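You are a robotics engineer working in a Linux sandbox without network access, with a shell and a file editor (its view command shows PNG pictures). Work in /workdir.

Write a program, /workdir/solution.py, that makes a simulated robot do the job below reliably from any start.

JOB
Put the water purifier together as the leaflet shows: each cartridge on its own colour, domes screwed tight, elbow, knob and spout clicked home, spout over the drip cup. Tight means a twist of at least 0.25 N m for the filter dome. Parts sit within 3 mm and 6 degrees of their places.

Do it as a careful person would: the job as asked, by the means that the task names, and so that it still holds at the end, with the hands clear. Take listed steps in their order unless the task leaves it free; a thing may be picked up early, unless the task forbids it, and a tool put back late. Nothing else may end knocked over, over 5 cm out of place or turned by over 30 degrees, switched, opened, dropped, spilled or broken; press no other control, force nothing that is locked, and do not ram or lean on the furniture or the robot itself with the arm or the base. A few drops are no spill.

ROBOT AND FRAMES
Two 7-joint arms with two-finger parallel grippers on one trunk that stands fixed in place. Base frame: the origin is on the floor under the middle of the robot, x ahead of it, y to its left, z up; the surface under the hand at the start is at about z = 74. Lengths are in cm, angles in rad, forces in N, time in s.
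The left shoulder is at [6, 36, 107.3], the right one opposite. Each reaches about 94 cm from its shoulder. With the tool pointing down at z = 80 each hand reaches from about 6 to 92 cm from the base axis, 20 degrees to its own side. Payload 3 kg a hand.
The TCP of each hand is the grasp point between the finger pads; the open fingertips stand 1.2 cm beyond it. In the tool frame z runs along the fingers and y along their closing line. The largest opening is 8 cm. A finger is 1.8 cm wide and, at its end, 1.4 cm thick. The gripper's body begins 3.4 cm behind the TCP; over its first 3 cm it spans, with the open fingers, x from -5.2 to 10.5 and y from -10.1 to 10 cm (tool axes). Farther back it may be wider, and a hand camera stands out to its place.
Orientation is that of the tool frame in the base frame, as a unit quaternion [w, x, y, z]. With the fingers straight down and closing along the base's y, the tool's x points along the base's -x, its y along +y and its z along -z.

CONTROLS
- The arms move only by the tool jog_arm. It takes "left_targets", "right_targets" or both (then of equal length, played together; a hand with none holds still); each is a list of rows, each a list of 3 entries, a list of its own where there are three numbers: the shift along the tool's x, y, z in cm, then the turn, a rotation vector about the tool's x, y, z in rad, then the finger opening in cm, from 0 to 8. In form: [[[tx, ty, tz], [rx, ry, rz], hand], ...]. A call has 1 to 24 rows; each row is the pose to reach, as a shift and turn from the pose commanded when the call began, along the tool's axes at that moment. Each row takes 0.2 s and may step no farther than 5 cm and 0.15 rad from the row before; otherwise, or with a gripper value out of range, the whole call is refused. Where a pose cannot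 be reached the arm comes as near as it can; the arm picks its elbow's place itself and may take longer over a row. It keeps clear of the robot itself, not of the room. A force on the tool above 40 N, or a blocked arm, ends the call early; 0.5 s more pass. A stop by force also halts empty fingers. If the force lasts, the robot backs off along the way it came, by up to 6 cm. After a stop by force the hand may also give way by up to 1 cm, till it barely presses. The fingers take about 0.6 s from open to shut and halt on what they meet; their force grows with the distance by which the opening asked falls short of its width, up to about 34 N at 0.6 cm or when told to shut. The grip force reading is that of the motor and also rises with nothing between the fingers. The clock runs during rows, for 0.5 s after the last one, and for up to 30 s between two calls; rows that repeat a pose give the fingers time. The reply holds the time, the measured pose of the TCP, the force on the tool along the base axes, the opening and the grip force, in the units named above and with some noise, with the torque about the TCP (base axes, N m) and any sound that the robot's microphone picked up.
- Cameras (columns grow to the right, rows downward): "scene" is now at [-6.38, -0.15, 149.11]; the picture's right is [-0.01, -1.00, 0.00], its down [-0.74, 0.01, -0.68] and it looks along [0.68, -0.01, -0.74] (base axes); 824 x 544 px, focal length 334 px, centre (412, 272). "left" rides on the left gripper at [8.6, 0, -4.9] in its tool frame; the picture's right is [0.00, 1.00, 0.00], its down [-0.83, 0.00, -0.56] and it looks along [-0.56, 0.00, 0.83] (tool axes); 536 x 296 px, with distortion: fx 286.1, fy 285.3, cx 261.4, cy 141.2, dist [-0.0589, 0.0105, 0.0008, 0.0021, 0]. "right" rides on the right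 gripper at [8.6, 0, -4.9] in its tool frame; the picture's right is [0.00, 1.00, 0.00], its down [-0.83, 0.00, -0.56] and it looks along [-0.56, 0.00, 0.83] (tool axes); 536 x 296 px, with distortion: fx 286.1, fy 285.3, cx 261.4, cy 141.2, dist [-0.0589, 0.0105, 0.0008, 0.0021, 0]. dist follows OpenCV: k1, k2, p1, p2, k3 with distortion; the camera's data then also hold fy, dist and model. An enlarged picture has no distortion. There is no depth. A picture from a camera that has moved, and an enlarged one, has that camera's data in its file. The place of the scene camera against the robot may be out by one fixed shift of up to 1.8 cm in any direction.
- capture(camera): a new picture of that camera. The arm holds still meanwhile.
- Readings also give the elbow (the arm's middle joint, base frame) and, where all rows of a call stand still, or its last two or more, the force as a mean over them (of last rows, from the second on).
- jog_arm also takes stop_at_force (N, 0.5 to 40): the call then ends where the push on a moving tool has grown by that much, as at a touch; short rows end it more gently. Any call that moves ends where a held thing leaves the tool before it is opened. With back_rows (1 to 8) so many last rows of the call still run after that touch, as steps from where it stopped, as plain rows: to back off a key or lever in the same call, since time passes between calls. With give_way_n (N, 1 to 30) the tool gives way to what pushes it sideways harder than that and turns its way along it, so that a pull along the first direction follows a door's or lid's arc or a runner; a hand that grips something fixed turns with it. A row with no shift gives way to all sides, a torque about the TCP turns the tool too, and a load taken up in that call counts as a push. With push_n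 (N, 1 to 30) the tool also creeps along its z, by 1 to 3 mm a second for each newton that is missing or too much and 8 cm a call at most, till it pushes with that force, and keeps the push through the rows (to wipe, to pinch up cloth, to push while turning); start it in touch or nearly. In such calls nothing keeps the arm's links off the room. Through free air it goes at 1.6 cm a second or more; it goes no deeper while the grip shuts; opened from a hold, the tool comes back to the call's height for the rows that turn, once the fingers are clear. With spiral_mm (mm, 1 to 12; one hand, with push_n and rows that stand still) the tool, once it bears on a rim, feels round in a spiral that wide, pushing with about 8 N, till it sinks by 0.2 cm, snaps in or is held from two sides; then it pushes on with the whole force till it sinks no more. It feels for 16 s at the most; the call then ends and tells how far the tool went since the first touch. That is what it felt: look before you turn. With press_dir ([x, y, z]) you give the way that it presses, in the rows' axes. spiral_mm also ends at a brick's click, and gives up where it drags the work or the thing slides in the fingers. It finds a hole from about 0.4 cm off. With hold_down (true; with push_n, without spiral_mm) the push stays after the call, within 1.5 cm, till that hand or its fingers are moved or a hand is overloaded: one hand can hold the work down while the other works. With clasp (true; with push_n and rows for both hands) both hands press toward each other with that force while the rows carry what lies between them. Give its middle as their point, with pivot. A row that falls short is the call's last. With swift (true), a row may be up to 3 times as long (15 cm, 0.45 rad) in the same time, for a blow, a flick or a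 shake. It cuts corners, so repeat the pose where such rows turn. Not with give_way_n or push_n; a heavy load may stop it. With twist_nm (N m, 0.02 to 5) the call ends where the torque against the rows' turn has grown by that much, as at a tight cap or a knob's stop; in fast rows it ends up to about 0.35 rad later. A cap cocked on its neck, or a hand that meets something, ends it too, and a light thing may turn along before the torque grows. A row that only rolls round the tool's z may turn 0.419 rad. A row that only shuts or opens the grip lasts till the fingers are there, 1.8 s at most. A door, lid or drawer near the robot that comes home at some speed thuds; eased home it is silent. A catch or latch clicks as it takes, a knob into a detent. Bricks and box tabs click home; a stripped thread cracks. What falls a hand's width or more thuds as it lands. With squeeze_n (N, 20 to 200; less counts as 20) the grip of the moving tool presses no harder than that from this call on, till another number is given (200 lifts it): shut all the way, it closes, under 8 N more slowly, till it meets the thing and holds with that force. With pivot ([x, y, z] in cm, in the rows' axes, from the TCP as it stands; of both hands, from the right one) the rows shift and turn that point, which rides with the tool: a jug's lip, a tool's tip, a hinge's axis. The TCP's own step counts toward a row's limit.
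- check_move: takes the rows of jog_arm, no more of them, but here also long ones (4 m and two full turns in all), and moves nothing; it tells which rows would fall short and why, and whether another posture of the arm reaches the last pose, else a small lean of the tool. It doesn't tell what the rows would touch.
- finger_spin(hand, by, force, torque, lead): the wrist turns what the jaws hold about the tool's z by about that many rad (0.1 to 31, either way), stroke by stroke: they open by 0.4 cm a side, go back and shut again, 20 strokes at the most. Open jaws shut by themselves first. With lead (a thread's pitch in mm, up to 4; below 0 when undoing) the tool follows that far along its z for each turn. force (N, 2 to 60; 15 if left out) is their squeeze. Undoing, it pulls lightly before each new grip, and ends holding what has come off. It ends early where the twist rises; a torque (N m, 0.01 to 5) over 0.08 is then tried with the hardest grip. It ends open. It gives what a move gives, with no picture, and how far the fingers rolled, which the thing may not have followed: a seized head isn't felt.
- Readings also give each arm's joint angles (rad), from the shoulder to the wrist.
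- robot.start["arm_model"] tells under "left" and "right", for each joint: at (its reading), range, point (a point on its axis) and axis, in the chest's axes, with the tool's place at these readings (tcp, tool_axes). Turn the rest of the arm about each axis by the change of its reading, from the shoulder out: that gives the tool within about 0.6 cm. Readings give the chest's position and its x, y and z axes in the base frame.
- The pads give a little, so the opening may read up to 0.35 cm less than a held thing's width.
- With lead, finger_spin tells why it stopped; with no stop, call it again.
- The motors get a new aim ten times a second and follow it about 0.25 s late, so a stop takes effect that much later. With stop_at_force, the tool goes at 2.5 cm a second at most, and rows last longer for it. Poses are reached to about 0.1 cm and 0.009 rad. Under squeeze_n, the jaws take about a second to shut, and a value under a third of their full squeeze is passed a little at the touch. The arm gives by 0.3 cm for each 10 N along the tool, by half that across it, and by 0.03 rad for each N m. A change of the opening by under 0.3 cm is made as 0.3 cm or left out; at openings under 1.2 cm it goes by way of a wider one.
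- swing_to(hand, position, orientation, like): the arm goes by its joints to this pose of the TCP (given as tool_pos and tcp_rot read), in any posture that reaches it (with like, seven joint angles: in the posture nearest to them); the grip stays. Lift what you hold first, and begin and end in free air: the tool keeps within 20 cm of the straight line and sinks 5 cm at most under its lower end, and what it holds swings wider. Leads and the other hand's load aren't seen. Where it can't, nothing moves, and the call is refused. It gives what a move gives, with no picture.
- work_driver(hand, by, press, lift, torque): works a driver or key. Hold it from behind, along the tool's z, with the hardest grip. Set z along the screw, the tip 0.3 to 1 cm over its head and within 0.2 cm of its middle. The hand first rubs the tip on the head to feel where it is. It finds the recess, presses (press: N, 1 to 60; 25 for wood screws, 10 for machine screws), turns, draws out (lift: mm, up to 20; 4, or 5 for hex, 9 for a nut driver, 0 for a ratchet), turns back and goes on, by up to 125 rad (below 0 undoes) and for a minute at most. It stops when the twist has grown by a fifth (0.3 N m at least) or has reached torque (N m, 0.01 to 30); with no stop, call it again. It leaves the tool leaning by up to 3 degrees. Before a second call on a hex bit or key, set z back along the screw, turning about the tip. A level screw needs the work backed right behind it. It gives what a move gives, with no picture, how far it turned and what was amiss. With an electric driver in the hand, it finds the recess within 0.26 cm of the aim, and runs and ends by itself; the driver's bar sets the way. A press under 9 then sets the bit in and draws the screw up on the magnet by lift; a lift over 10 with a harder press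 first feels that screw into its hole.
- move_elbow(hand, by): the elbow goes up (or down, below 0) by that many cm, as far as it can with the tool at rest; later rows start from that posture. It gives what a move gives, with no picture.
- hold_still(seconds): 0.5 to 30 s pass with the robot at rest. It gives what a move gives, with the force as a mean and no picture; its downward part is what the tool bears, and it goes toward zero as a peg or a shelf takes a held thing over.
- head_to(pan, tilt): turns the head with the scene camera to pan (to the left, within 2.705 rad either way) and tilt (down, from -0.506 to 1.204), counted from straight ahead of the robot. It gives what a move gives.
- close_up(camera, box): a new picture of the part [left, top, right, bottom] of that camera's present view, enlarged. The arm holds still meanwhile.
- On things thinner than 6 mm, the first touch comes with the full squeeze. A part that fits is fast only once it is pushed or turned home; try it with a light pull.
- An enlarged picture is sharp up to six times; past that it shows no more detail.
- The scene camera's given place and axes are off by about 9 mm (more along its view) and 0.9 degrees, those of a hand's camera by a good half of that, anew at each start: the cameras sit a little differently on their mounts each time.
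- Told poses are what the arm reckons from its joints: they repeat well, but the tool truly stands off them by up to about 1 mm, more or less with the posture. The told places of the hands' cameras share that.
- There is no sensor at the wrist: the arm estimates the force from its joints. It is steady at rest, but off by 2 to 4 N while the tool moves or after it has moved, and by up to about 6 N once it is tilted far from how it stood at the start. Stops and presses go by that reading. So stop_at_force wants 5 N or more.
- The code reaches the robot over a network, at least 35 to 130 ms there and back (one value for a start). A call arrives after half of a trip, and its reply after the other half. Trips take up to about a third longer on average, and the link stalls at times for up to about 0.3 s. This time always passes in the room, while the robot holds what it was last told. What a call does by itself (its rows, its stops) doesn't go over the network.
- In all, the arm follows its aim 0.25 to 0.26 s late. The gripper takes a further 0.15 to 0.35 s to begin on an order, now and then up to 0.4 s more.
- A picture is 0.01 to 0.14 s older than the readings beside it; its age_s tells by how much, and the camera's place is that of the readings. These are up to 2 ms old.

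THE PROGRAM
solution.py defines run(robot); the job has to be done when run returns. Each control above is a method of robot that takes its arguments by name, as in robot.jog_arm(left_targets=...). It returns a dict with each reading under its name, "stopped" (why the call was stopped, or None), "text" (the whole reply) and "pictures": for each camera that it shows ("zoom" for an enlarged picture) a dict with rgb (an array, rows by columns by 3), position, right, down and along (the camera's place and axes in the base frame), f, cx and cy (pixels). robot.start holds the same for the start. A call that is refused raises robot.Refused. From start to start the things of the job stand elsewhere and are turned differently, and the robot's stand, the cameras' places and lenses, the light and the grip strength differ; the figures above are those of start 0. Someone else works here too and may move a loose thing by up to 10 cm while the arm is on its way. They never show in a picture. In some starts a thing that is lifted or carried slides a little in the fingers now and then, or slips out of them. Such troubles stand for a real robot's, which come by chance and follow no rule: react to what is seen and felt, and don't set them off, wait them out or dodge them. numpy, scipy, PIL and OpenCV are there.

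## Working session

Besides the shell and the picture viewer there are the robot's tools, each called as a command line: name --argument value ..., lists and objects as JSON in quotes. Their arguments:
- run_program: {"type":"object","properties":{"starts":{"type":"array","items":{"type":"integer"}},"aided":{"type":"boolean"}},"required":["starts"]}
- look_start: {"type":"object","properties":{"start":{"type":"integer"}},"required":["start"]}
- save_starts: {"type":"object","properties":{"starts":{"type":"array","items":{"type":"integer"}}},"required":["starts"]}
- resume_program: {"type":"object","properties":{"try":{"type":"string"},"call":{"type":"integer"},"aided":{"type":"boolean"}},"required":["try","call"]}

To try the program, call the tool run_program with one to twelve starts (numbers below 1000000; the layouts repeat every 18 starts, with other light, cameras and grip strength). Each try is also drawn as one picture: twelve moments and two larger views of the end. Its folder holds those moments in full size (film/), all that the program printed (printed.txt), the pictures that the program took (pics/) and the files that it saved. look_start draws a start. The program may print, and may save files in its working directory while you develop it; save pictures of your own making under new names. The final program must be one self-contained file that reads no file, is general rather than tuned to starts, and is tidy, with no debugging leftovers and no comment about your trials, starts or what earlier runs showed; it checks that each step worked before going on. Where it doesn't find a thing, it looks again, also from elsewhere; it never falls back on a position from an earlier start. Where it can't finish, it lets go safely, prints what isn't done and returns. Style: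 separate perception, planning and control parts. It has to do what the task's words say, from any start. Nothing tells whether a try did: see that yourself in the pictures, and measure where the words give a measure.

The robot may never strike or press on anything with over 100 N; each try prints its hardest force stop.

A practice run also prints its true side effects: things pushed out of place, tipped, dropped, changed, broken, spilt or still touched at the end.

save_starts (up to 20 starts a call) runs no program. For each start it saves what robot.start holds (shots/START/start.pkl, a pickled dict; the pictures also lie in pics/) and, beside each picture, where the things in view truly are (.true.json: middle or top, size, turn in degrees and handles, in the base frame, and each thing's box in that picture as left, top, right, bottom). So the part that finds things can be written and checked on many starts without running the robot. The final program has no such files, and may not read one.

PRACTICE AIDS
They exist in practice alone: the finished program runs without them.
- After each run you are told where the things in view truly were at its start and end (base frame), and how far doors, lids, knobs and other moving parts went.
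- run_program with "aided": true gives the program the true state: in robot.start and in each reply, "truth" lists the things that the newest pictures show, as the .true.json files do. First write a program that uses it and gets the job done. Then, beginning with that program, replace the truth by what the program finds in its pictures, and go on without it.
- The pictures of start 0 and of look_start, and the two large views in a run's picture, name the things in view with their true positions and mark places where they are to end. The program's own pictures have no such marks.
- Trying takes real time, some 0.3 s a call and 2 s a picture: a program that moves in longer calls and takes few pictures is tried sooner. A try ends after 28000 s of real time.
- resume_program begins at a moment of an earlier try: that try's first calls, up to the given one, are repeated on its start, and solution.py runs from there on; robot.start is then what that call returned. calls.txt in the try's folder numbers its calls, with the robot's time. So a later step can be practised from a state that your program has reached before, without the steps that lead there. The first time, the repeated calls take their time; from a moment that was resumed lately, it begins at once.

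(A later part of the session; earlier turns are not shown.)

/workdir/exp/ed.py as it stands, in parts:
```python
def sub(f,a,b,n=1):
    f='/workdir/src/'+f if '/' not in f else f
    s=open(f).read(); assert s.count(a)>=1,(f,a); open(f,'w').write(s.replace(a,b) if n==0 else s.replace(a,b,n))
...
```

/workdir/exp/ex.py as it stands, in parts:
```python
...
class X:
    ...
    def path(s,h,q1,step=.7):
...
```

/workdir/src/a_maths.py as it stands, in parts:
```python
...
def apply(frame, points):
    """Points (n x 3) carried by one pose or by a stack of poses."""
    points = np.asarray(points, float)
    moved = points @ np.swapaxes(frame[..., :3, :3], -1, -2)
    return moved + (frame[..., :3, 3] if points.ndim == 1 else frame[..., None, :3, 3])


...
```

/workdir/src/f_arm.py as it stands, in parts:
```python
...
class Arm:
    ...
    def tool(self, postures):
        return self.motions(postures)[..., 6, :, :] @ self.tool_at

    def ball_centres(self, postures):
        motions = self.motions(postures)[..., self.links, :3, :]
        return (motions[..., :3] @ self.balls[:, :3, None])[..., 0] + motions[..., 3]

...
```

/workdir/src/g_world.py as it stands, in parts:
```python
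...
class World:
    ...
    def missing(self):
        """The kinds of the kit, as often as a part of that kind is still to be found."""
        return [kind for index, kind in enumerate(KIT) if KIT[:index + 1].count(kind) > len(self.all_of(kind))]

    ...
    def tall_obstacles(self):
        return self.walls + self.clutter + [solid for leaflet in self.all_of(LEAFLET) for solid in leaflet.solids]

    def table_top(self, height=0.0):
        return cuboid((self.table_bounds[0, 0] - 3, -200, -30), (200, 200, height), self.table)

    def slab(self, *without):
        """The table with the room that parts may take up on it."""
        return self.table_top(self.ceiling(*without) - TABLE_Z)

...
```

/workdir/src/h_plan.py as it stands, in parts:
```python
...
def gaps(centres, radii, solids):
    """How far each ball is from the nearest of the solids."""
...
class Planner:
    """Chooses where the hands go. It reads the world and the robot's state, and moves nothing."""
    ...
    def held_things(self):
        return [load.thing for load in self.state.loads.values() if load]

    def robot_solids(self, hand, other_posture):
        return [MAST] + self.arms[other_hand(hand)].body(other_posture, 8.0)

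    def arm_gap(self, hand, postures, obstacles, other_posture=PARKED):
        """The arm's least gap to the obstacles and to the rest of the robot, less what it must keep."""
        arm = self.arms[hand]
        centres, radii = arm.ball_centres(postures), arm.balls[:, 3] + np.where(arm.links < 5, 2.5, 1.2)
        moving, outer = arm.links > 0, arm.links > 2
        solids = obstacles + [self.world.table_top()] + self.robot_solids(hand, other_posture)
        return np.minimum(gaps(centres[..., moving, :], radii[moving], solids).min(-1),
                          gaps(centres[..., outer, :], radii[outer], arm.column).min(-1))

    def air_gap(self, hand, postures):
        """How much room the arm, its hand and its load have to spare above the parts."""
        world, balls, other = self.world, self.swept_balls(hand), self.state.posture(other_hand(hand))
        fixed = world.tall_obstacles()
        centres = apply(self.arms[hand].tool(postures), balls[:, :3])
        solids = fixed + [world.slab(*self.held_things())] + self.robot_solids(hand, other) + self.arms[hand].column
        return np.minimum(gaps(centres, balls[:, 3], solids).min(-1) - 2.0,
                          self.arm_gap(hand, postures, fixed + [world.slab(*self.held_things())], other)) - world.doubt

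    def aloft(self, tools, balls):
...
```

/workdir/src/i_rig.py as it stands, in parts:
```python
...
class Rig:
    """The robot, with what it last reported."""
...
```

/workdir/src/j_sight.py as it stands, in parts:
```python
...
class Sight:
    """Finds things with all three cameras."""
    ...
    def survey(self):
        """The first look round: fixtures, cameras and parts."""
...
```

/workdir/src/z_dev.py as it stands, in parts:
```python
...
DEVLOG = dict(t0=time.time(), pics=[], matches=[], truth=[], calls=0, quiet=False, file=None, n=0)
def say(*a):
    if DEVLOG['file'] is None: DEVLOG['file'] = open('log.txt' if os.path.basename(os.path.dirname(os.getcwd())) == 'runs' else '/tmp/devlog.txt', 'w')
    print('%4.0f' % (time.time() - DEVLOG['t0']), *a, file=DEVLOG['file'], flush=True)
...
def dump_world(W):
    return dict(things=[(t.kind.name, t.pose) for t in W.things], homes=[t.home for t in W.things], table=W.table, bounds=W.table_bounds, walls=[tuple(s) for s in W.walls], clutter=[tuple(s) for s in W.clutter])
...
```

```bash
cd /workdir && cat src/i_rig.py src/j_sight.py src/z_dev.py build.py exp/main_survey.py
```

```text
# ======================================================================================
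# Control: the robot's moves, grips and pictures
# ======================================================================================

# Lengths of a row in cm.
BRISK, CAREFUL, CREEPING = 4.0, 1.3, 0.1
TOUCH = 8.0                # N at which a guarded move ends
PICTURE_SIZES = {"scene": np.array([824, 544]), "left": np.array([536, 296]), "right": np.array([536, 296])}


class Rig:
    """The robot, with what it last reported."""

    def __init__(self, robot):
        self.robot, self.readings = robot, robot.start
        chest = pose(self.readings["chest position"], np.transpose(self.readings["chest axes"]))
        self.arms = {hand: Arm(self.readings["arm_model"][hand], chest, inward) for hand, inward in zip(HANDS, (-EY, EY))}
        self.cameras = {"scene": Camera(1.2, 0.02), "left": Camera(), "right": Camera()}
        self.openings, self.loads = dict.fromkeys(HANDS, 8.0), dict.fromkeys(HANDS)
        self.busy_hand, self.heard = None, ""

    # ---- Readings ----

    def posture(self, hand):
        return np.array(self.readings[f"{hand}_joint angles"], float)

    def tool(self, hand):
        return pose(self.readings[f"{hand}_tool_pos"],
                    Rotation.from_quat(np.roll(self.readings[f"{hand}_tcp_rot"], -1)).as_matrix())

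    def width(self, hand):
        return self.readings[f"{hand}_width"]

    def holds(self, hand, grip):
        """Whether the fingers stand as far apart as they do on the part."""
        return max(grip.width - 0.75, 0.15) < self.width(hand) < grip.width + 0.5

    # ---- Moves ----

    def call(self, name, **arguments):
        """Calls a control; tells whether it ran to its end."""
        self.readings = getattr(self.robot, name)(**arguments)
        self.heard += self.readings["text"]
        log_call(name, arguments, self.readings)  # DEV
        return not self.readings["stopped"]

    def jog(self, hand, tools, **options):
        """Leads the tool through the poses, a row each; tells whether it got to the last."""
        for start in range(0, len(tools), 22):
            steps = inverse(self.tool(hand)) @ tools[start:start + 22]
            rows = [[step[:3, 3].tolist(), turn_vector(step[:3, :3]).tolist(), float(self.openings[hand])] for step in steps]
            try:
                if not self.call("jog_arm", **{f"{hand}_targets": rows}, **options):
                    return False
            except self.robot.Refused as refusal:
                raise Setback(f"a move was refused: {refusal}") from None
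        return True

    def lead(self, hand, way, stride, **options):
        """Leads the tool on straight lines through the poses of a way; tells whether nothing stopped it."""
        return self.jog(hand, paced(np.array([self.tool(hand), *way]), stride, min(0.125, 0.04 + stride / 25)), **options)

    def miss(self, hand, tool):
        errors = pose_errors(tool, self.tool(hand))
        return max(100 * norm(errors[:3]), 10 * norm(errors[3:]))

    def move(self, hand, way, stride):
        """Leads the tool along a way on which it should meet nothing."""
        if not self.lead(hand, way, stride) or self.miss(hand, way[-1]) > 0.8:
            raise Setback(f"the {hand} hand did not get where it should ({self.readings['stopped']})")
        self.check_load(hand)

    def trim(self, hand, tool):
        """Brings the tool exactly to a pose nearby."""
        for _ in range(3):
            if self.miss(hand, tool) > 0.05:
                self.move(hand, [tool], 0.6)

    def feel(self, hand, tool, force=TOUCH, stride=0.3):
        """Moves the tool toward a pose till it meets so much force; returns how high above that pose it ends."""
        self.lead(hand, [tool], stride, stop_at_force=force)
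        return self.tool(hand)[2, 3] - tool[2, 3]

    def swing(self, hand, route):
        """Goes along the postures by the joints, in legs short enough to keep to them."""
        longest, last = 4 if self.loads[hand] else 9, 0
        leg = longest
        while last < len(route) - 1:
            ahead = min(last + leg, len(route) - 1)
            tool = self.arms[hand].tool(route[ahead])
            try:
                arrived = self.call("swing_to", hand=hand, position=tool[:3, 3].tolist(), like=route[ahead].tolist(),
                                    orientation=np.roll(Rotation.from_matrix(tool[:3, :3]).as_quat(), 1).tolist())
            except self.robot.Refused as refusal:
                if leg == 1:
                    raise Setback(f"a swing was refused: {refusal}") from None
                leg //= 2
                continue
            if not arrived:
                raise Setback(f"a swing was stopped: {self.readings['stopped']}")
            self.check_load(hand)
            last, leg = ahead, longest

    def travel(self, planner, hand, goal, will_do=None):
        """Takes the hand through the air to a posture, or to another with the same pose of the tool that will do."""
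        if hand != self.busy_hand:
            resting, self.busy_hand = self.busy_hand, hand
            if resting:
                self.fly(planner, resting, PARKED)
        self.fly(planner, hand, goal, will_do)

    def fly(self, planner, hand, goal, will_do=None):
        if np.abs(self.posture(hand) - goal).max() < 0.02:
            return
        tools = planner.glide(hand, planner.route(hand, goal))
        if tools is not None:
            if not self.jog(hand, tools):
                raise Setback(f"the {hand} hand was stopped on its way: {self.readings['stopped']}")
            self.check_load(hand)
            there = self.miss(hand, tools[-1]) < 1.0
            if there and (will_do(self.posture(hand)) if will_do else np.abs(self.posture(hand) - goal).max() < 0.45):
                return
        self.swing(hand, planner.route(hand, goal))

    def park(self, planner):
        for hand in HANDS:
            self.fly(planner, hand, PARKED)
        self.busy_hand = None

    # ---- Fingers ----

    def set_fingers(self, hand, opening, **options):
        self.openings[hand] = opening
        self.jog(hand, np.array([self.tool(hand)] * 2), **options)

    def check_load(self, hand):
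        load = self.loads[hand]
        if load and not self.holds(hand, load.grip):
            raise Setback(f"the {load.thing.kind.name} slipped out of the fingers")

    # ---- Pictures ----

    def body_in_view_of(self, camera):
        return [solid for hand in HANDS for solid in (finger_solids(self.tool(hand), self.width(hand)) if hand == camera
                                                      else self.arms[hand].body(self.posture(hand), self.width(hand)))]

    def enlarged(self, camera, middle, size):
        """A picture of a part of the camera's view, kept inside its frame."""
        whole = PICTURE_SIZES[camera]
        size = whole * np.clip(np.max(size / whole), 1 / 6, 1)
        corner = np.clip(middle - size / 2, 0, whole - size)
        return self.robot.close_up(camera=camera, box=[int(edge) for edge in (*corner, *(corner + size))])["pictures"]["zoom"]

    def hand_view(self, hand, points=None, border=1.5):
        """What the hand's camera shows of the points and a border round them, or of everything."""
        middle, size = PICTURE_SIZES[hand] / 2, PICTURE_SIZES[hand]
        if points is not None:
            lens = self.robot.start["pictures"][hand]
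            local = apply(inverse(self.tool(hand) @ CAMERA_MOUNT), points)
            scales = lens["f"] / np.maximum(local[:, 2:], 3.0)
            pixels = np.clip(local[:, :2] * scales + (lens["cx"], lens["cy"]), 0, size)
            low, high = (pixels - border * scales).min(0), (pixels + border * scales).max(0)
            middle, size = (low + high) / 2, high - low
        picture = self.enlarged(hand, middle, size)
        log_picture(picture, hand, self)  # DEV
        return View(picture, self.cameras[hand], self.body_in_view_of(hand))

    def scene_view(self):
        return View(self.robot.capture(camera="scene")["pictures"]["scene"], self.cameras["scene"],
                    self.body_in_view_of("scene"))

    def mosaic(self, points):
        """The scene camera's view of the points, joined from enlarged pictures."""
        whole = self.robot.capture(camera="scene")["pictures"]["scene"]
        pixels = np.clip(View(whole, self.cameras["scene"]).project(points)[0], 0, PICTURE_SIZES["scene"])
        low, high, size = pixels.min(0), pixels.max(0), PICTURE_SIZES["scene"] / 4
        columns, rows = (np.linspace(low[i] + size[i] / 2, high[i] - size[i] / 2,
                                     max(int(np.ceil((high[i] - low[i] - 10) / (size[i] - 10))), 1)) for i in (0, 1))
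        tiles = [self.enlarged("scene", np.array([column, row]), size) for row in rows for column in columns]
        picture = stitched(whole, tiles)
        log_picture(picture, "scene", self)  # DEV
        return View(picture, self.cameras["scene"], self.body_in_view_of("scene"))
# ======================================================================================
# Perception: choosing where to look, and keeping the world up to date
# ======================================================================================

BASE_MARKS = np.array([frame[:3, 3] for frame in (*NECKS, ELBOW_SOCKET, SPOUT_SOCKET, KNOB_STEM, CUP_RIM)])
WORK_AREA = np.array([(x, y, z) for x in (-58, 45) for y in (-36, 32) for z in (0, 8)])      # round the base
ON_THE_TABLE = np.array([1, 1, 0.01, 3e-4, 3e-4, 0.1])       # how the base's pose may be off, for each cm of shift


class Sight:
    """Finds things with all three cameras."""

    def __init__(self, rig, world, planner):
        self.rig, self.world, self.planner = rig, world, planner

    # ---- Views ----

    def go_and_look(self, points, distance, hands=HANDS, earlier=(), then=None, thing=None, apart=0.6):
        """Takes a hand to where it sees the points well; returns that hand."""
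        choices = []
        for hand in sorted(hands, key=lambda hand: hand != self.rig.busy_hand):
            if not choices or choices[0][0] > 2.5:
                marks = points[spread_over(9, len(points))]
                cost, posture = self.planner.viewpoint(hand, marks, distance, earlier, then, thing, apart)
                choices.append((cost + 1.5 * (hand != self.rig.busy_hand), hand, posture))
        _, hand, posture = min(choices, key=lambda choice: choice[0])
        if posture is None:
            raise Setback("no place to look from")
        self.rig.travel(self.planner, hand, posture)
        return hand

    def focus(self, views, *things):
        """Lets everything else hide what lies behind it in the views."""
        return [view.cover(self.world.obstacles(*things, *self.planner.held_things())) for view in views]

    # ---- The base and the cameras ----

    def find_fixtures(self):
        """Finds the base, the leaflet and the table in a wide view."""
        world, view = self.world, self.rig.scene_view()
        if view.table_tone is None:
            view.learn_table_tone(flat_grid((40, -35), (85, 35), 1, TABLE_Z).reshape(-1, 3))
        world.things = [thing for thing in world.things if thing.kind is not LEAFLET]
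        if not (world.the(BASE) or find_fixture(world, BASE, view)):
            raise Setback("the purifier's base is not in sight")
        find_fixture(world, LEAFLET, view)
        find_table(world, view)
        return view

    def calibrate(self, hand):
        """Looks at the base from several sides, which tells both its pose and how the hand's camera sits."""
        world, camera = self.world, self.rig.cameras[hand]
        base, doubt, views, close_ups, seen = world.the(BASE), max(1.5 * world.doubt, 0.5), [], [], []
        spread = ON_THE_TABLE * (3.0 if world.doubt else 0.04)
        for distance in (30, 22, 22, 24, 26, 28):
            view = self.rig.hand_view(self.go_and_look(apply(base.pose, BASE_MARKS), distance, [hand], views, apart=1.0))
            if view.table_tone is None:
                view.cover(claimed=world.solids()).learn_table_tone(world.table_points(0.7, 3))
            views += self.focus([view], base)
            match = best_fit(BASE.shape, self.guesses_round(base, doubt), [view], (0.3, 0.3, 0.3, 0.008, 0.008, 0.015), 3)
            log_match("calibrate", BASE, match, [view])  # DEV
            if match.score < LIKELY:
                continue
            marks = apply(match.pose, BASE_MARKS)
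            marks = marks[view.shows(marks)]
            for mark in marks[np.argsort(view.project(marks)[0][:, 0])][np.unique([0, len(marks) // 2, len(marks) - 1])]:
                close_ups += self.focus([self.rig.hand_view(hand, mark[None], 4.5)], base)
                near = refine(BASE.shape, match.pose, close_ups[-1:], (0.1, 0.1, 0.1, 0.002, 0.002, 0.004), reaches=(0.12, 0.08))
                seen.append(sightings(BASE.shape, near, close_ups[-1], 0.06))
            prior = pose((*base.pose[:2, 3], TABLE_Z), turn(turn_vector(base.pose[:3, :3])[2] * EZ))
            base.pose, doubt = adjust(BASE.shape, base.pose, seen, prior, spread, 1.0, camera), 1.0
            if len(close_ups) >= 11:
                base.pose = refine(BASE.shape, base.pose, close_ups, spread, prior, (0.12, 0.08, 0.06), camera)
                log_match("calibrated", BASE, judged(BASE.shape, base.pose, close_ups), close_ups)  # DEV
                say("mount", offset_of(camera.mount_error, np.eye(4), np.zeros(3)).round(3), "rms", [round(float(np.median(np.abs(misses(base.pose, s)))), 3) for s in seen])  # DEV
                world.doubt = 0.0
                return
        raise Setback(f"the {hand} camera does not show the base well")

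    def guesses_round(self, thing, reach):
        """The thing's pose, shifted and turned on its support by up to about that much."""
        shifts = flat_grid((-reach, -reach), (reach, reach), 0.4).reshape(-1, 3)
        turns = np.outer(np.linspace(-1, 1, 2 * int(reach) + 1) * 0.025 * int(reach), EZ)
        return nudged(thing.pose, np.array([(*shift, *twist) for shift in shifts for twist in turns]), thing.centre)

    def calibrate_scene(self, view):
        """Puts the scene camera right by the base, whose pose is known."""
        base = self.world.the(BASE)
        match = best_fit(BASE.shape, self.guesses_round(base, 6.0), [view], (0.4, 0.4, 0.5, 0.01, 0.01, 0.02), 2)
        adjust(BASE.shape, base.pose, [sightings(BASE.shape, match.pose, view, 0.1)], base.pose, np.zeros(6), 3, view.camera)
        refine(BASE.shape, base.pose, [view], np.zeros(6), camera=view.camera)
        log_match("scene", BASE, judged(BASE.shape, base.pose, [view]), [view])  # DEV

    def survey(self):
        """The first look round: fixtures, cameras and parts."""
        world = self.world
        self.find_fixtures()
        self.rig.park(self.planner)
        world.things = []
        self.find_fixtures()
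        mosaic = self.rig.mosaic(apply(world.the(BASE).pose, WORK_AREA))
        wide = self.rig.scene_view()
        for hand in sorted(HANDS, key=lambda hand: norm(self.rig.arms[hand].shoulder - world.the(BASE).centre)):
            self.calibrate(hand)
        self.calibrate_scene(mosaic)
        world.things = [world.the(BASE)]
        find_fixture(world, LEAFLET, wide)
        find_table(world, wide)
        for kind in (BOARD, BLOCK):
            find_fixture(world, kind, mosaic)
        self.read_paint(mosaic)
        find_parts(world, mosaic)
        self.complete(mosaic)
        find_clutter(world, wide)

    def read_paint(self, view):
        """Reads which colour is painted round each neck."""
        base, tones = self.world.the(BASE), []
        circle = apply(spin(np.linspace(0, 2 * np.pi, 60)), np.array([np.mean(PAINT_RADII), 0, DECK - NECKS[0][2, 3]]))
        for neck in NECKS:
            values, seen = view.cover(base.solids).tones_at(apply(base.pose @ neck, circle))
            tones.append(np.median(values[seen] if seen.any() else values, 0))
        brightness, warmth, _ = np.transpose(tones)
        orange = int(warmth.argmax())
        black, white = sorted(set(range(3)) - {orange}, key=lambda index: brightness[index])
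        self.world.paint = {black: "black", white: "white", orange: "orange"}

    # ---- Parts ----

    def complete(self, view, fallen=False):
        """Checks the doubtful parts from close by, and looks from above for those that the view did not show."""
        world = self.world
        spots = world.table_points(3.0, 1.0)
        spots = spots[(np.abs(apply(inverse(world.the(BASE).pose), spots) - WORK_AREA.mean(0)) < np.ptp(WORK_AREA, axis=0))
                      .all(1) & (norm(spots - world.the(BASE).centre) < 62)]
        unseen = np.where(view.cover(world.obstacles()).shows(spots + EZ / 2), 0.1, 1.0)
        unseen *= np.where(np.min([distances(solid, spots + 0.2 * EZ) for solid in world.solids()], 0) > 0, 1, 0.1)
        unseen *= ramp(norm(spots - world.the(BASE).centre), 75, 35)
        for _ in range(16):
            for part in world.parts:
                if part.score < SURE and not self.inspect(part):
                    world.discard(part)
            find_parts(world, view, fallen)
            if any(part.score < SURE for part in world.parts):
                continue
            if not world.missing():
                return
            near = norm(spots[:, None] - spots) < 13
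            patch = near[(near @ unseen).argmax()]
            try:
                view = self.rig.hand_view(self.go_and_look(spots[patch], 32), spots[patch], 4)
            except Setback:
                unseen[patch] *= 0.1
                continue
            unseen[view.cover(world.obstacles()).shows(spots + EZ / 2)] *= 0.05
            unseen[patch] *= 0.5
            find_parts(world, view, fallen)

    def search(self, thing):
        """Finds a part again that has been moved or dropped; returns it, or None."""
        world = self.world
        others = [part for part in world.all_of(thing.kind) if part is not thing]
        if thing in world.things:
            world.things.remove(thing)
        around = flat_grid(thing.centre - 9, thing.centre + 9, 9, TABLE_Z + 1).reshape(-1, 3)
        try:
            find_parts(world, self.rig.hand_view(self.go_and_look(around, 34), around, 6), fallen=True)
        except Setback as setback:
            print(f"  {setback}")
        for part in world.parts:
            if part.score < SURE and not self.inspect(part):
                world.discard(part)
        if world.missing():
            self.rig.park(self.planner)
            self.complete(self.rig.mosaic(apply(world.the(BASE).pose, WORK_AREA)), fallen=True)
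        return next((part for part in world.all_of(thing.kind) if part not in others), None)

    def inspect(self, thing, hand=None, then=None):
        """Measures a part's pose in two close views; tells whether it was there."""
        hull, views = apply(thing.pose, thing.kind.shape.hull), []
        for _ in range(2):
            try:
                hand = self.go_and_look(hull, 14 + 1.5 * thing.kind.shape.size, [hand] if hand else HANDS, views, then, thing)
            except Setback:
                if not views:
                    raise
                break
            views += self.focus([self.rig.hand_view(hand, hull, 2.5)], thing)
        match = local_fit(self.world, thing, views)
        log_match("inspect", thing.kind, match, views)  # DEV
        if match.score < LIKELY:
            return False
        thing.pose, thing.score = match.pose, 1.0
        return True

    def glance(self, hand, thing, spread=0.15):
        """How a thing's pose fits what the hand sees from where it is."""
        shape = thing.kind.shape
        views = self.focus([self.rig.hand_view(hand, apply(thing.pose, shape.hull))], thing)
        sway = spread / shape.size
        match = judged(shape, refine(shape, thing.pose, views, (spread, spread, spread, sway, sway, sway)), views)
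        log_match("glance", thing.kind, match, views)  # DEV
        return match

    def measure_load(self, hand):
        """Measures how the part sits in the fingers."""
        load, tool = self.rig.loads[hand], self.rig.tool(hand)
        shape = load.thing.kind.shape
        view = self.rig.hand_view(hand, apply(tool @ load.frame, shape.hull))
        view.told = inverse(tool) @ view.told
        match = held_fit(shape, load.frame, view)
        log_match("in hand", load.thing.kind, match, [view], load.frame)  # DEV
        if match.score > 0.6 * LIKELY:
            self.rig.loads[hand] = load._replace(frame=match.pose)

    def measure_seat(self, hand, seat, around):
        """By how much a seat lies off its known pose as the hand sees it; None if it is not there."""
        shape, load, tool = seat.kind.shape, self.rig.loads[hand], self.rig.tool(hand)
        view = self.rig.hand_view(hand, around + flat_grid((-3, -3), (3, 3), 3).reshape(-1, 3), border=3)
        view.cover(self.world.obstacles(seat, load.thing), carried(tool @ load.frame, load.thing.kind.shape.solids))
        match = judged(shape, refine(shape, seat.pose, [view], (0.1, 0.1, 0.01, 0, 0, 0.002)), [view])
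        log_match("seat", seat.kind, match, [view], seat.pose)  # DEV
        return apply(match.pose @ inverse(seat.pose), around) - around
# development logging (not part of the final program)
import pickle, time, os, json
DEVLOG = dict(t0=time.time(), pics=[], matches=[], truth=[], calls=0, quiet=False, file=None, n=0)
def say(*a):
    if DEVLOG['file'] is None: DEVLOG['file'] = open('log.txt' if os.path.basename(os.path.dirname(os.getcwd())) == 'runs' else '/tmp/devlog.txt', 'w')
    print('%4.0f' % (time.time() - DEVLOG['t0']), *a, file=DEVLOG['file'], flush=True)
def in_run(): return os.path.basename(os.path.dirname(os.getcwd())) == 'runs'
def log_call(name, a, r):
    h = a.get('hand') or ('left' if 'left_targets' in a else 'right')
    extra = ' '.join(l for l in r['text'].split('head pan, tilt')[-1].split('\n')[1:] if 'picture' not in l)[:260]
    opts = {k: v for k, v in a.items() if 'targets' not in k and k not in ('hand', 'position', 'orientation', 'like')}
    say('   ', name[:5], h[0], len(a.get(h + '_targets', [])) or '', opts or '', r[h + '_tool_pos'], 'F', r[h + '_ft_force'], 'w', r[h + '_width'], extra)
    if r.get('truth'): DEVLOG['truth'] = r['truth']
def log_picture(p, cam, rig):
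    if not in_run(): return
    DEVLOG['n'] += 1; os.makedirs('v', exist_ok=True)
    d = {k: v for k, v in p.items() if k != 'rgb'}
    d.update(jpg=cv2.imencode('.jpg', np.asarray(p['rgb']), [cv2.IMWRITE_JPEG_QUALITY, 96])[1], cam=cam, tool={h: rig.tool(h) for h in HANDS}, q={h: rig.posture(h) for h in HANDS}, width={h: rig.width(h) for h in HANDS},
             mount=rig.cameras[cam].mount_error, tone=rig.cameras[cam].table_tone, world=dump_world(DEVLOG['world']) if 'world' in DEVLOG else None)
    pickle.dump(d, open('v/%03d.pkl' % DEVLOG['n'], 'wb'))
def dump_world(W):
    return dict(things=[(t.kind.name, t.pose) for t in W.things], homes=[t.home for t in W.things], table=W.table, bounds=W.table_bounds, walls=[tuple(s) for s in W.walls], clutter=[tuple(s) for s in W.clutter])
def log_match(tag, kind, m, views, ref=None):
    c = apply(m.pose, kind.shape.centre); tilt = np.degrees(np.arccos(np.clip(m.pose[2, 2], -1, 1)))
    e = sum(evidence(kind.shape, m.pose[None], v, .1) for v in views); e = ''.join(str(min(9, int(10 * x))) for x in e[0, 0] / (e[1, 0] + 1e-9))
    s = '' if ref is None else 'moved %s' % np.round(offset_of(m.pose, ref, kind.shape.centre) * [1, 1, 1, 57, 57, 57], 2).tolist()
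    say('%s #%d %s %.2f sh%.2f e%s %s tilt %.0f' % (tag, DEVLOG['n'], kind.name, m.score, m.share, e, np.round(c, 2).tolist(), tilt), s)
    if not in_run() or (tag == 'find' and m.score < .28): return
    for i, v in enumerate(views[-2:]):
        uv = v.project(apply(m.pose, kind.shape.hull))[0]; c = (np.clip(uv.min(0), 0, [v.width, v.height]) + np.clip(uv.max(0), 0, [v.width, v.height])) / 2
        r = max(20, .65 * np.max(np.clip(uv.max(0), 0, [v.width, v.height]) - np.clip(uv.min(0), 0, [v.width, v.height]))); k = 150 / r
        im = cv2.warpAffine(v.rgb, np.array([[k, 0, 150 - k * c[0]], [0, k, 150 - k * c[1]]]), (300, 300))
        ed = kind.shape.outline(apply(inverse(m.pose), v.eye)); P = apply(m.pose, ed[:, :3]); uv, d = v.project(P)
        for u, ok in zip(uv, v.shows(P)):
            if np.abs(u).max() < 9000: cv2.circle(im, tuple(np.round(((u - c) * k + 150) * 4).astype(int)), 3, (0, 255, 0) if ok else (255, 0, 255), -1, cv2.LINE_AA, 2)
        cv2.putText(im, '%s %d %.2f' % (tag, DEVLOG['n'] - len(views[-2:]) + 1 + i, m.score), (3, 292), 0, .55, (255, 255, 0), 1)
        DEVLOG['calls'] += 1; os.makedirs('m', exist_ok=True); cv2.imwrite('m/%04d_%s_%03d_%s.jpg' % (DEVLOG['calls'], tag.replace(' ', ''), DEVLOG['n'], kind.name.split()[-1]), im[..., ::-1])
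"python3 build.py [final | exp/main.py]"
import glob,sys
final=sys.argv[1:]==['final']
parts=[]
for f in sorted(glob.glob('/workdir/src/*.py')):
    if final and f.endswith('z_dev.py'): continue
    s=open(f).read()
    if final: s=''.join(l for l in s.splitlines(True) if not l.rstrip().endswith('# DEV'))
    parts.append(s.strip('\n'))
if sys.argv[1:] and not final: parts.append(open(sys.argv[1]).read())
open('/workdir/solution.py','w').write('\n\n\n'.join(parts)+'\n')
def run(robot):
    rig, world = Rig(robot), World(); DEVLOG['world'] = world
    planner = Planner(world, rig); sight = Sight(rig, world, planner)
    try:
        sight.survey()
    finally:
        pickle.dump(dump_world(world), open('world.pkl', 'wb'))
        print('%.0f s' % (time.time() - DEVLOG['t0']), 'pics', DEVLOG['n'], 'missing', [k.name for k in world.missing()], 'mirages', len(world.mirages), world.paint)
```

```bash
cd /workdir && cat exp/ed.py exp/dev.py exp/p1.py exp/p2.py exp/ms.py && python3 - <<'E'
import sys; sys.path.insert(0,'exp')
from ed import *
f='src/h_plan.py'
sub(f,'''        centres, radii = arm.ball_centres(postures), arm.balls[:, 3] + np.where(arm.links < 5, 2.5, 1.2)
        moving, outer = arm.links > 0, arm.links > 2
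        solids = obstacles + [self.world.table_top()] + self.robot_solids(hand, other_posture)
        return np.minimum(gaps(centres[..., moving, :], radii[moving], solids).min(-1),
                          gaps(centres[..., outer, :], radii[outer], arm.column).min(-1))
''','''        centres, radii = arm.ball_centres(postures), arm.balls[:, 3] + np.where(arm.links < 5, 2.5, 1.2)
        return np.min([gaps(centres[..., which, :], radii[which] + doubt, solids).min(-1) for which, doubt, solids in
                       ((arm.links > 0, self.world.doubt, obstacles + [self.world.table_top()]),
                        (arm.links > 0, 0.0, self.robot_solids(hand, other_posture)), (arm.links > 2, 0.0, arm.column))], 0)
''')
sub(f,'''        fixed = world.tall_obstacles()
        centres = apply(self.arms[hand].tool(postures), balls[:, :3])
        solids = fixed + [world.slab(*self.held_things())] + self.robot_solids(hand, other) + self.arms[hand].column
        return np.minimum(gaps(centres, balls[:, 3], solids).min(-1) - 2.0,
                          self.arm_gap(hand, postures, fixed + [world.slab(*self.held_things())], other)) - world.doubt
''','''        room = world.tall_obstacles() + [world.slab(*self.held_things())]
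        centres, radii = apply(self.arms[hand].tool(postures), balls[:, :3]), balls[:, 3] + 2.0
        return np.min([gaps(centres, radii + world.doubt, room).min(-1), self.arm_gap(hand, postures, room, other),
                       gaps(centres, radii, self.robot_solids(hand, other) + self.arms[hand].column).min(-1)], 0)
''')
E
cat > exp/main_survey.py <<'E'
def run(robot):
    rig, world = Rig(robot), World(); DEVLOG['world'] = world
    planner = Planner(world, rig); sight = Sight(rig, world, planner)
    try:
        sight.survey()
    except Exception as e:
        import traceback; say(traceback.format_exc()); print('EXC', repr(e))
    pickle.dump(dump_world(world), open('world.pkl', 'wb'))
    print('%.0f s' % (time.time() - DEVLOG['t0']), 'pics', DEVLOG['n'], 'missing', [k.name for k in world.missing()], 'mirages', len(world.mirages), world.paint)
E
python3 build.py exp/main_survey.py; grep -v '^ *[0-9]*  ' runs/016_start36/log.txt | head; head -12 runs/016_start36/log.txt | cut -c1-220
```

```text
def sub(f,a,b,n=1):
    f='/workdir/src/'+f if '/' not in f else f
    s=open(f).read(); assert s.count(a)>=1,(f,a); open(f,'w').write(s.replace(a,b) if n==0 else s.replace(a,b,n))
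def between(f,a,b,new):
    f='/workdir/src/'+f if '/' not in f else f
    s=open(f).read(); i=s.index(a); j=s.index(b,i) if b else len(s); open(f,'w').write(s[:i]+new+s[j:])
"""loads src/*.py into one namespace"""
import glob,pickle,os,sys,time
for _f in sorted(glob.glob('/workdir/src/*.py')):
    exec(compile(open(_f).read(),_f,'exec'),globals())
np.set_printoptions(precision=3,suppress=True,linewidth=170)
sys.path.insert(0,'/workdir/exp')
from sheet import sheet
def rundir(n): return sorted(glob.glob(f'/workdir/runs/{int(n):03d}_*'))[-1]
def pics_of(n): return pickle.load(open(rundir(n)+'/pics.pkl','rb'))
"offline planner test on the surveyed worlds"
from data import *
KINDS={k.name:k for k in KIT+[BASE,BOARD,BLOCK,LEAFLET]}
class State:
    def __init__(s): s.arms=ARMS; s.loads={h:None for h in HANDS}; s.busy_hand='right'; s.q={h:PARKED.copy() for h in HANDS}
    def posture(s,h): return s.q[h]
def world_of(n):
    d=pickle.load(open(f'/workdir/exp/world{n}.pkl','rb')); W=World(); W.doubt=0
    W.things=[Thing(KINDS[k],T) for k,T in d['things']]; W.table=d['table']; W.table_bounds=d['bounds']; W.walls=[Solid(*s) for s in d['walls']]; W.clutter=[Solid(*s) for s in d['clutter']]
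    return W
STEPS=[(RING,n,-1.8) for n in NECKS]+[(k,n,0) for k,n in zip(CARTRIDGES.values(),NECKS)]+[(STOPPER,n@pose((0,0,8.5)),0) for n in NECKS]+[(DOME,n,-1.3) for n in NECKS]+[(KNOB,KNOB_STEM,0),(ELBOW,ELBOW_SOCKET@spin(np.pi),0),(CUP,CUP_RIM,0),(GRID,CUP_RIM@pose((0,0,1.2)),0),(SPOUT,SPOUT_SOCKET@spin(np.pi),0)]
def lean(T): return int(np.degrees(np.arccos(np.clip(-T[2,2],-1,1))))
def test(n,only=None):
    W=world_of(n); S=State(); P=Planner(W,S); B=W.the(BASE).pose; out=[]; t0=time.time()
    for kind,home,sink in STEPS:
        goal=Berth(B@home,B@home@pose((0,0,sink)),None,1,0); loose=[t for t in W.all_of(kind) if t.home is None]
        if not loose: out.append(kind.name[-6:]+':none'); continue
        t=loose[0]; s=kind.name[-6:]+':'
        if not only or kind.name in only:
            if len(loose)>1:
                pl=[P.transfer(x,goal,1) for x in loose]; t=loose[int(np.argmin([p[0] for p in pl]))]
            for k in range(5):
                c,pick,b=P.transfer(t,goal)
                if pick is None or not np.isfinite(c): s+='FAIL(picks %d ends %d at %s tilt %d)'%(len(P.visits(t,t.pose[None],kind.grips)[0]),len(P.visits(t,goal.release[None],[g for g in kind.grips if g.final])[0]),t.centre.round(),180-lean(t.pose)); break
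                if k==0: s+='%.0f'%c
                s+='%s%d%s'%(pick.hand[0],lean(pick.tool),'' if b is goal else 'H' if b.seat else 'T'); S.q[pick.hand]=pick.posture; S.busy_hand=pick.hand
                if b is goal: break
                t.pose=b.rest
        t.pose=goal.rest; t.home=home
        if s[-1]!=':' and (only or 'FAIL' in s or 'T' in s or 'H' in s or c>6): out.append(s)
    print(n,'%.0fs'%(time.time()-t0),' '.join(out),flush=True)
def load_world(d):
    W=World(); W.doubt=0
    W.things=[Thing(KINDS[k],T) for k,T in d['things']]; W.table=d['table']; W.table_bounds=d['bounds']; W.walls=[Solid(*s) for s in d['walls']]; W.clutter=[Solid(*s) for s in d['clutter']]
    for t,h in zip(W.things,d.get('homes',[])): t.home=h
    return W
def load_view(run,n):
    d=pickle.load(open(glob.glob(f'/workdir/runs/{run}*/v/{n:03d}.pkl')[0],'rb')); d['rgb']=cv2.imdecode(d['jpg'],1); cam=Camera(); cam.mount_error=d['mount']; cam.table_tone=d['tone']
    S=State(); S.q=d['q']; W=load_world(d['world']); return View(d,cam,body_of(d,d['cam'])),W,S,d
if __name__=='__main__':
    for n in eval(sys.argv[1]): test(n,sys.argv[2].split(',') if len(sys.argv)>2 else None)
"why no pick"
from p1 import *
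def why(P,t,parts,tools):
    s=''
    for h in HANDS:
        arm=P.arms[h]; q,ok=arm.postures_for(tools)
        for a,b in list(zip(*np.nonzero(ok)))[:3]:
            lift=P.world.ceiling(t)+HEADROOM-74; way,r=arm.follow(raised(tools[b],np.array([0,.33,.67,1])*lift),q[a,b])
            g=gaps(arm.ball_centres(way[0]),arm.balls[:,3],P.world.obstacles(t))
            s+=' %s[r%d gap%.1f(b%d) fr%.2f j%.1f]'%(h[0],r,P.arm_gap(h,way[::3],P.world.obstacles(t)).min(),g.argmin(),arm.freedom(way).min(),effort(way[1:],way[:-1]).max())
    return s
def diag(P,t,frame=None,grips=None):
    W=P.world; k=t.kind; frame=t.pose if frame is None else frame
    for i,g in enumerate(grips or k.grips):
        parts=frame@k.symmetries; tools=parts@g.frame; b=gripper_balls(g.opening); ok=-tools[:,2,2]>np.cos(STEEPEST)
        if not ok.any(): continue
        parts,tools=parts[ok],tools[ok]; z=apply(tools,b[:,:3])[...,2]-b[:,3]-74; ff,fh=z[:,:FINGERS].min(1)+k.slack,z[:,FINGERS:].min(1)
        ways=np.concatenate([tools[None],raised(backed(tools,[g.back]*len(tools)),np.array([[.6],[2],[4.5],[8]]))]); c=apply(ways,b[:,:3])
        gp=gaps(c,b[:,3],W.solids(t)+W.clutter).min(0); wg=gaps(c,b[:,3],W.walls).min((0,2))-.3; og=gaps(apply(inverse(parts)@ways,b[:,:3]),b[:,3],k.shape.solids).min((0,2))
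        M=np.array([ff-.05,fh-.5,gp[:,:FINGERS].min(1)+k.slack-.1,gp[:,FINGERS:].min(1)-.5,wg-.5,og-.1+9*(k is RING)]); j=M.min(0).argmax(); s=''
        good=M.min(0)>0
        if good.any(): s=' arm '+str([round(float(P.arm_costs(h,t,parts[good],tools[good],[g]*good.sum())[1].min()),1) for h in HANDS])+why(P,t,parts[good],tools[good])
        if M[:,j].min()>-.7: print('  g%d lean%d'%(i,lean(tools[j])),' '.join('%s %.1f'%(n,v) for n,v in zip(['floorF','floorH','fing','hand','wall','own'],M[:,j]) if v<0),s,end=' |')
    print()
if __name__=='__main__':
  for a in sys.argv[1:]:
    n,name=a.split(':'); W=world_of(int(n)); P=Planner(W,State())
    for t in W.things:
        if name in t.kind.name and not P.visits(t,t.pose[None],t.kind.grips)[0]: print(n,t.kind.name,t.centre.round(1),'wall %.1f'%distances(W.walls[0],t.centre)); diag(P,t)
"contact sheet of a run's match pictures: ms.py rundir regex [last n]"
import sys,glob,re,cv2,numpy as np
from sheet import sheet
fs=[f for d in sys.argv[1].split(',') for f in sorted(glob.glob(f'/workdir/runs/{d}*/m/*.jpg')) if re.search(sys.argv[2],f.split('/')[-1])]
fs=fs[-int(sys.argv[3]):] if len(sys.argv)>3 else fs[:24]
sheet([cv2.imread(f)[...,::-1].copy() for f in fs],'/workdir/pics/s.png',min(6,len(fs)),300,300); print(len(fs))
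   2 fixture #0 purifier base 0.34 sh1.00 e4154499 [73.02, -7.82, 77.08] tilt 0 
   2 fixture #0 leaflet 0.73 sh1.00 e8887899 [93.98, -2.65, 87.1] tilt 60 
   7     jog_a l 16  [36.48, 35.95, 158.25] F [-0.2, 0.8, -1.2] w 8.01 
  10     jog_a r 15  [36.55, -35.96, 158.25] F [0.4, -4.6, 0.6] w 8.01 
  12 fixture #0 purifier base 0.34 sh1.00 e5144499 [73.02, -7.81, 77.1] tilt 0 
  12 fixture #0 leaflet 0.71 sh1.00 e8886899 [93.97, -2.64, 87.11] tilt 60 
```

run_program --starts '[36,37,38,39]' --aided true

```text
start 36: the program ran to its end; ended at 106 s after 72 calls; force stops 0; side effects: none; picture: runs/017_start36/film.png
truly, at the start (base frame, cm): purifier base middle [73.1, -6.0, 77.1], turned -80.0 degrees; sealing ring middle [49.5, -4.1, 75.7], turned -77.0 degrees; sediment cartridge middle [46.7, 11.9, 78.2], turned -172.0 degrees; cartridge stopper middle [60.4, -24.0, 75.2], turned 4.0 degrees; sealing ring middle [51.1, -11.4, 75.7], turned -77.0 degrees; carbon cartridge middle [72.1, 24.7, 78.2], turned 114.0 degrees; cartridge stopper middle [55.1, -41.7, 75.9], turned -144.0 degrees; sealing ring middle [52.8, -18.7, 75.7], turned -77.0 degrees; mineral cartridge middle [52.5, 19.2, 78.2], turned 111.0 degrees; cartridge stopper middle [76.6, -33.1, 75.3], turned 139.0 degrees; drip cup middle [82.1, -41.1, 74.9], turned -83.0 degrees; drip grid middle [69.6, -38.9, 75.1], turned 124.0 degrees; filter dome middle [65.7, -29.5, 80.2], turned -81.0 degrees; filter dome middle [74.9, -26.2, 80.2], turned -86.0 degrees; filter dome middle [92.5, -29.8, 76.7], turned -101.0 degrees; hose elbow middle [63.4, 11.4, 75.0], turned 76.0 degrees
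truly, at the end (base frame, cm): purifier base middle [73.1, -6.0, 77.1], turned -80.0 degrees; sealing ring middle [49.5, -4.1, 75.7], turned -77.0 degrees; sediment cartridge middle [46.7, 11.9, 78.2], turned -172.0 degrees; cartridge stopper middle [60.4, -24.0, 75.2], turned 4.0 degrees; sealing ring middle [51.1, -11.4, 75.7], turned -77.0 degrees; carbon cartridge middle [72.1, 24.7, 78.2], turned 114.0 degrees; cartridge stopper middle [55.1, -41.7, 75.9], turned -144.0 degrees; sealing ring middle [52.8, -18.7, 75.7], turned -77.0 degrees; mineral cartridge middle [52.5, 19.2, 78.2], turned 111.0 degrees; cartridge stopper middle [76.6, -33.1, 75.3], turned 139.0 degrees; drip cup middle [82.1, -41.1, 74.9], turned -83.0 degrees; drip grid middle [69.6, -38.9, 75.1], turned 124.0 degrees; filter dome middle [65.7, -29.5, 80.2], turned -81.0 degrees; filter dome middle [74.9, -26.2, 80.2], turned -86.0 degrees; filter dome middle [92.5, -29.8, 76.7], turned -101.0 degrees; hose elbow middle [63.4, 11.4, 75.0], turned 76.0 degrees
144 s pics 39 missing [] mirages 0 {1: 'black', 0: 'white', 2: 'orange'}

start 37: the program ran to its end; ended at 122 s after 86 calls; force stops 0; side effects: none; picture: runs/017_start37/film.png
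truly, at the start (base frame, cm): purifier base middle [52.2, -32.4, 77.1], turned -102.0 degrees; sealing ring middle [34.6, -16.5, 75.7], turned -102.0 degrees; sediment cartridge middle [38.4, 1.9, 78.2], turned -177.0 degrees; cartridge stopper middle [23.4, -31.2, 75.3], turned 167.0 degrees; sealing ring middle [33.0, -23.9, 75.7], turned -102.0 degrees; carbon cartridge middle [32.4, -7.2, 78.2], turned 146.0 degrees; cartridge stopper middle [38.5, -30.9, 75.3], turned 67.0 degrees; sealing ring middle [31.4, -31.2, 75.7], turned -102.0 degrees; mineral cartridge middle [41.3, -9.6, 78.2], turned -113.0 degrees; drip cup middle [37.4, -65.7, 74.9], turned -29.0 degrees; filter dome middle [48.8, -68.4, 76.7], turned -121.0 degrees; filter dome middle [39.6, -56.6, 76.7], turned -170.0 degrees; filter dome middle [57.4, -60.1, 76.7], turned -95.0 degrees; hose elbow middle [59.9, 3.1, 75.0], turned 61.0 degrees; curved spout middle [71.6, -2.4, 75.3], turned 173.0 degrees; tap knob middle [22.3, -37.2, 75.0], turned 178.0 degrees
truly, at the end (base frame, cm): purifier base middle [52.2, -32.4, 77.1], turned -102.0 degrees; sealing ring middle [34.6, -16.5, 75.7], turned -102.0 degrees; sediment cartridge middle [38.4, 1.9, 78.2], turned -177.0 degrees; cartridge stopper middle [23.4, -31.2, 75.3], turned 167.0 degrees; sealing ring middle [33.0, -23.9, 75.7], turned -102.0 degrees; carbon cartridge middle [32.4, -7.2, 78.2], turned 146.0 degrees; cartridge stopper middle [38.5, -30.9, 75.3], turned 67.0 degrees; sealing ring middle [31.4, -31.2, 75.7], turned -102.0 degrees; mineral cartridge middle [41.3, -9.6, 78.2], turned -113.0 degrees; cartridge stopper middle [21.0, -43.6, 75.3], turned -102.0 degrees; drip cup middle [37.4, -65.7, 74.9], turned -29.0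 degrees; drip grid middle [20.2, -61.2, 75.1], turned -70.0 degrees; filter dome middle [48.8, -68.4, 76.7], turned -121.0 degrees; filter dome middle [39.6, -56.6, 76.7], turned -170.0 degrees; hose elbow middle [59.9, 3.1, 75.0], turned 61.0 degrees; curved spout middle [71.6, -2.4, 75.3], turned 173.0 degrees
171 s pics 43 missing [] mirages 0 {1: 'black', 0: 'white', 2: 'orange'}

start 38: the program ran to its end; ended at 97 s after 68 calls; force stops 0; side effects: none; picture: runs/017_start38/film.png
truly, at the start (base frame, cm): purifier base middle [67.0, -18.6, 77.1], turned -94.0 degrees; sealing ring middle [51.6, -3.9, 75.7], turned -97.0 degrees; sediment cartridge middle [53.0, 14.5, 78.2], turned -60.0 degrees; cartridge stopper middle [43.1, -4.1, 75.3], turned 176.0 degrees; sealing ring middle [50.8, -11.4, 75.7], turned -97.0 degrees; carbon cartridge middle [55.4, 6.6, 78.2], turned -165.0 degrees; cartridge stopper middle [40.9, -41.4, 75.3], turned -132.0 degrees; sealing ring middle [49.9, -18.8, 75.7], turned -97.0 degrees; mineral cartridge middle [67.2, 14.5, 78.2], turned -165.0 degrees; cartridge stopper middle [54.2, -25.7, 75.3], turned -98.0 degrees; drip cup middle [61.2, -53.1, 74.9], turned 4.0 degrees; drip grid middle [38.5, -50.4, 75.1], turned -1.0 degrees; filter dome middle [47.2, -52.4, 76.7], turned -125.0 degrees; filter dome middle [65.2, -43.5, 76.7], turned -118.0 degrees; filter dome middle [78.6, -44.4, 76.7], turned -165.0 degrees; hose elbow middle [43.4, 6.3, 75.0], turned -107.0 degrees
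truly, at the end (base frame, cm): purifier base middle [67.0, -18.6, 77.1], turned -94.0 degrees; sealing ring middle [51.6, -3.9, 75.7], turned -97.0 degrees; sediment cartridge middle [53.0, 14.5, 78.2], turned -60.0 degrees; cartridge stopper middle [43.1, -4.1, 75.3], turned 176.0 degrees; sealing ring middle [50.8, -11.4, 75.7], turned -97.0 degrees; carbon cartridge middle [55.4, 6.6, 78.2], turned -165.0 degrees; cartridge stopper middle [40.9, -41.4, 75.3], turned -132.0 degrees; sealing ring middle [49.9, -18.8, 75.7], turned -97.0 degrees; mineral cartridge middle [67.2, 14.5, 78.2], turned -165.0 degrees; cartridge stopper middle [54.2, -25.7, 75.3], turned -98.0 degrees; drip cup middle [61.2, -53.1, 74.9], turned 4.0 degrees; drip grid middle [38.5, -50.4, 75.1], turned -1.0 degrees; filter dome middle [47.2, -52.4, 76.7], turned -125.0 degrees; filter dome middle [65.2, -43.5, 76.7], turned -118.0 degrees; filter dome middle [78.6, -44.4, 76.7], turned -165.0 degrees; hose elbow middle [43.4, 6.3, 75.0], turned -107.0 degrees
138 s pics 35 missing [] mirages 0 {1: 'black', 0: 'white', 2: 'orange'}

start 39: the program ran to its end; ended at 92 s after 79 calls; force stops 0; side effects: none; picture: runs/017_start39/film.png
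truly, at the start (base frame, cm): purifier base middle [56.2, -10.0, 77.1], turned -85.0 degrees; sealing ring middle [37.6, 2.2, 75.7], turned -82.0 degrees; sediment cartridge middle [39.6, 18.6, 78.2], turned -139.0 degrees; cartridge stopper middle [31.2, -2.4, 75.3], turned -151.0 degrees; sealing ring middle [38.7, -5.2, 75.7], turned -82.0 degrees; carbon cartridge middle [53.6, 26.5, 78.2], turned -126.0 degrees; cartridge stopper middle [35.1, -28.7, 75.3], turned 131.0 degrees; sealing ring middle [39.8, -12.7, 75.7], turned -82.0 degrees; mineral cartridge middle [34.1, 12.1, 78.2], turned -5.0 degrees; cartridge stopper middle [61.7, -31.0, 75.3], turned -37.0 degrees; drip cup middle [56.4, -43.2, 74.9], turned 56.0 degrees; drip grid middle [45.9, -43.8, 75.1], turned -17.0 degrees; filter dome middle [54.5, -34.6, 80.2], turned -88.0 degrees; filter dome middle [65.5, -41.5, 76.7], turned 12.0 degrees; filter dome middle [73.9, -33.8, 76.7], turned -2.0 degrees; hose elbow middle [70.2, -9.1, 75.0], turned -74.0 degrees
truly, at the end (base frame, cm): purifier base middle [56.2, -10.0, 77.1], turned -85.0 degrees; sealing ring middle [37.6, 2.2, 75.7], turned -82.0 degrees; sediment cartridge middle [39.6, 18.6, 78.2], turned -139.0 degrees; cartridge stopper middle [31.2, -2.4, 75.3], turned -151.0 degrees; sealing ring middle [38.7, -5.2, 75.7], turned -82.0 degrees; carbon cartridge middle [53.6, 26.5, 78.2], turned -126.0 degrees; cartridge stopper middle [35.1, -28.7, 75.3], turned 131.0 degrees; sealing ring middle [39.8, -12.7, 75.7], turned -82.0 degrees; mineral cartridge middle [34.1, 12.1, 78.2], turned -5.0 degrees; cartridge stopper middle [61.7, -31.0, 75.3], turned -37.0 degrees; drip cup middle [56.4, -43.2, 74.9], turned 56.0 degrees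; drip grid middle [45.9, -43.8, 75.1], turned -17.0 degrees; filter dome middle [54.5, -34.6, 80.2], turned -88.0 degrees; filter dome middle [65.5, -41.5, 76.7], turned 12.0 degrees; filter dome middle [73.9, -33.8, 76.7], turned -2.0 degrees; hose elbow middle [70.2, -9.1, 75.0], turned -74.0 degrees
137 s pics 37 missing [] mirages 0 {1: 'black', 0: 'white', 2: 'orange'}
```

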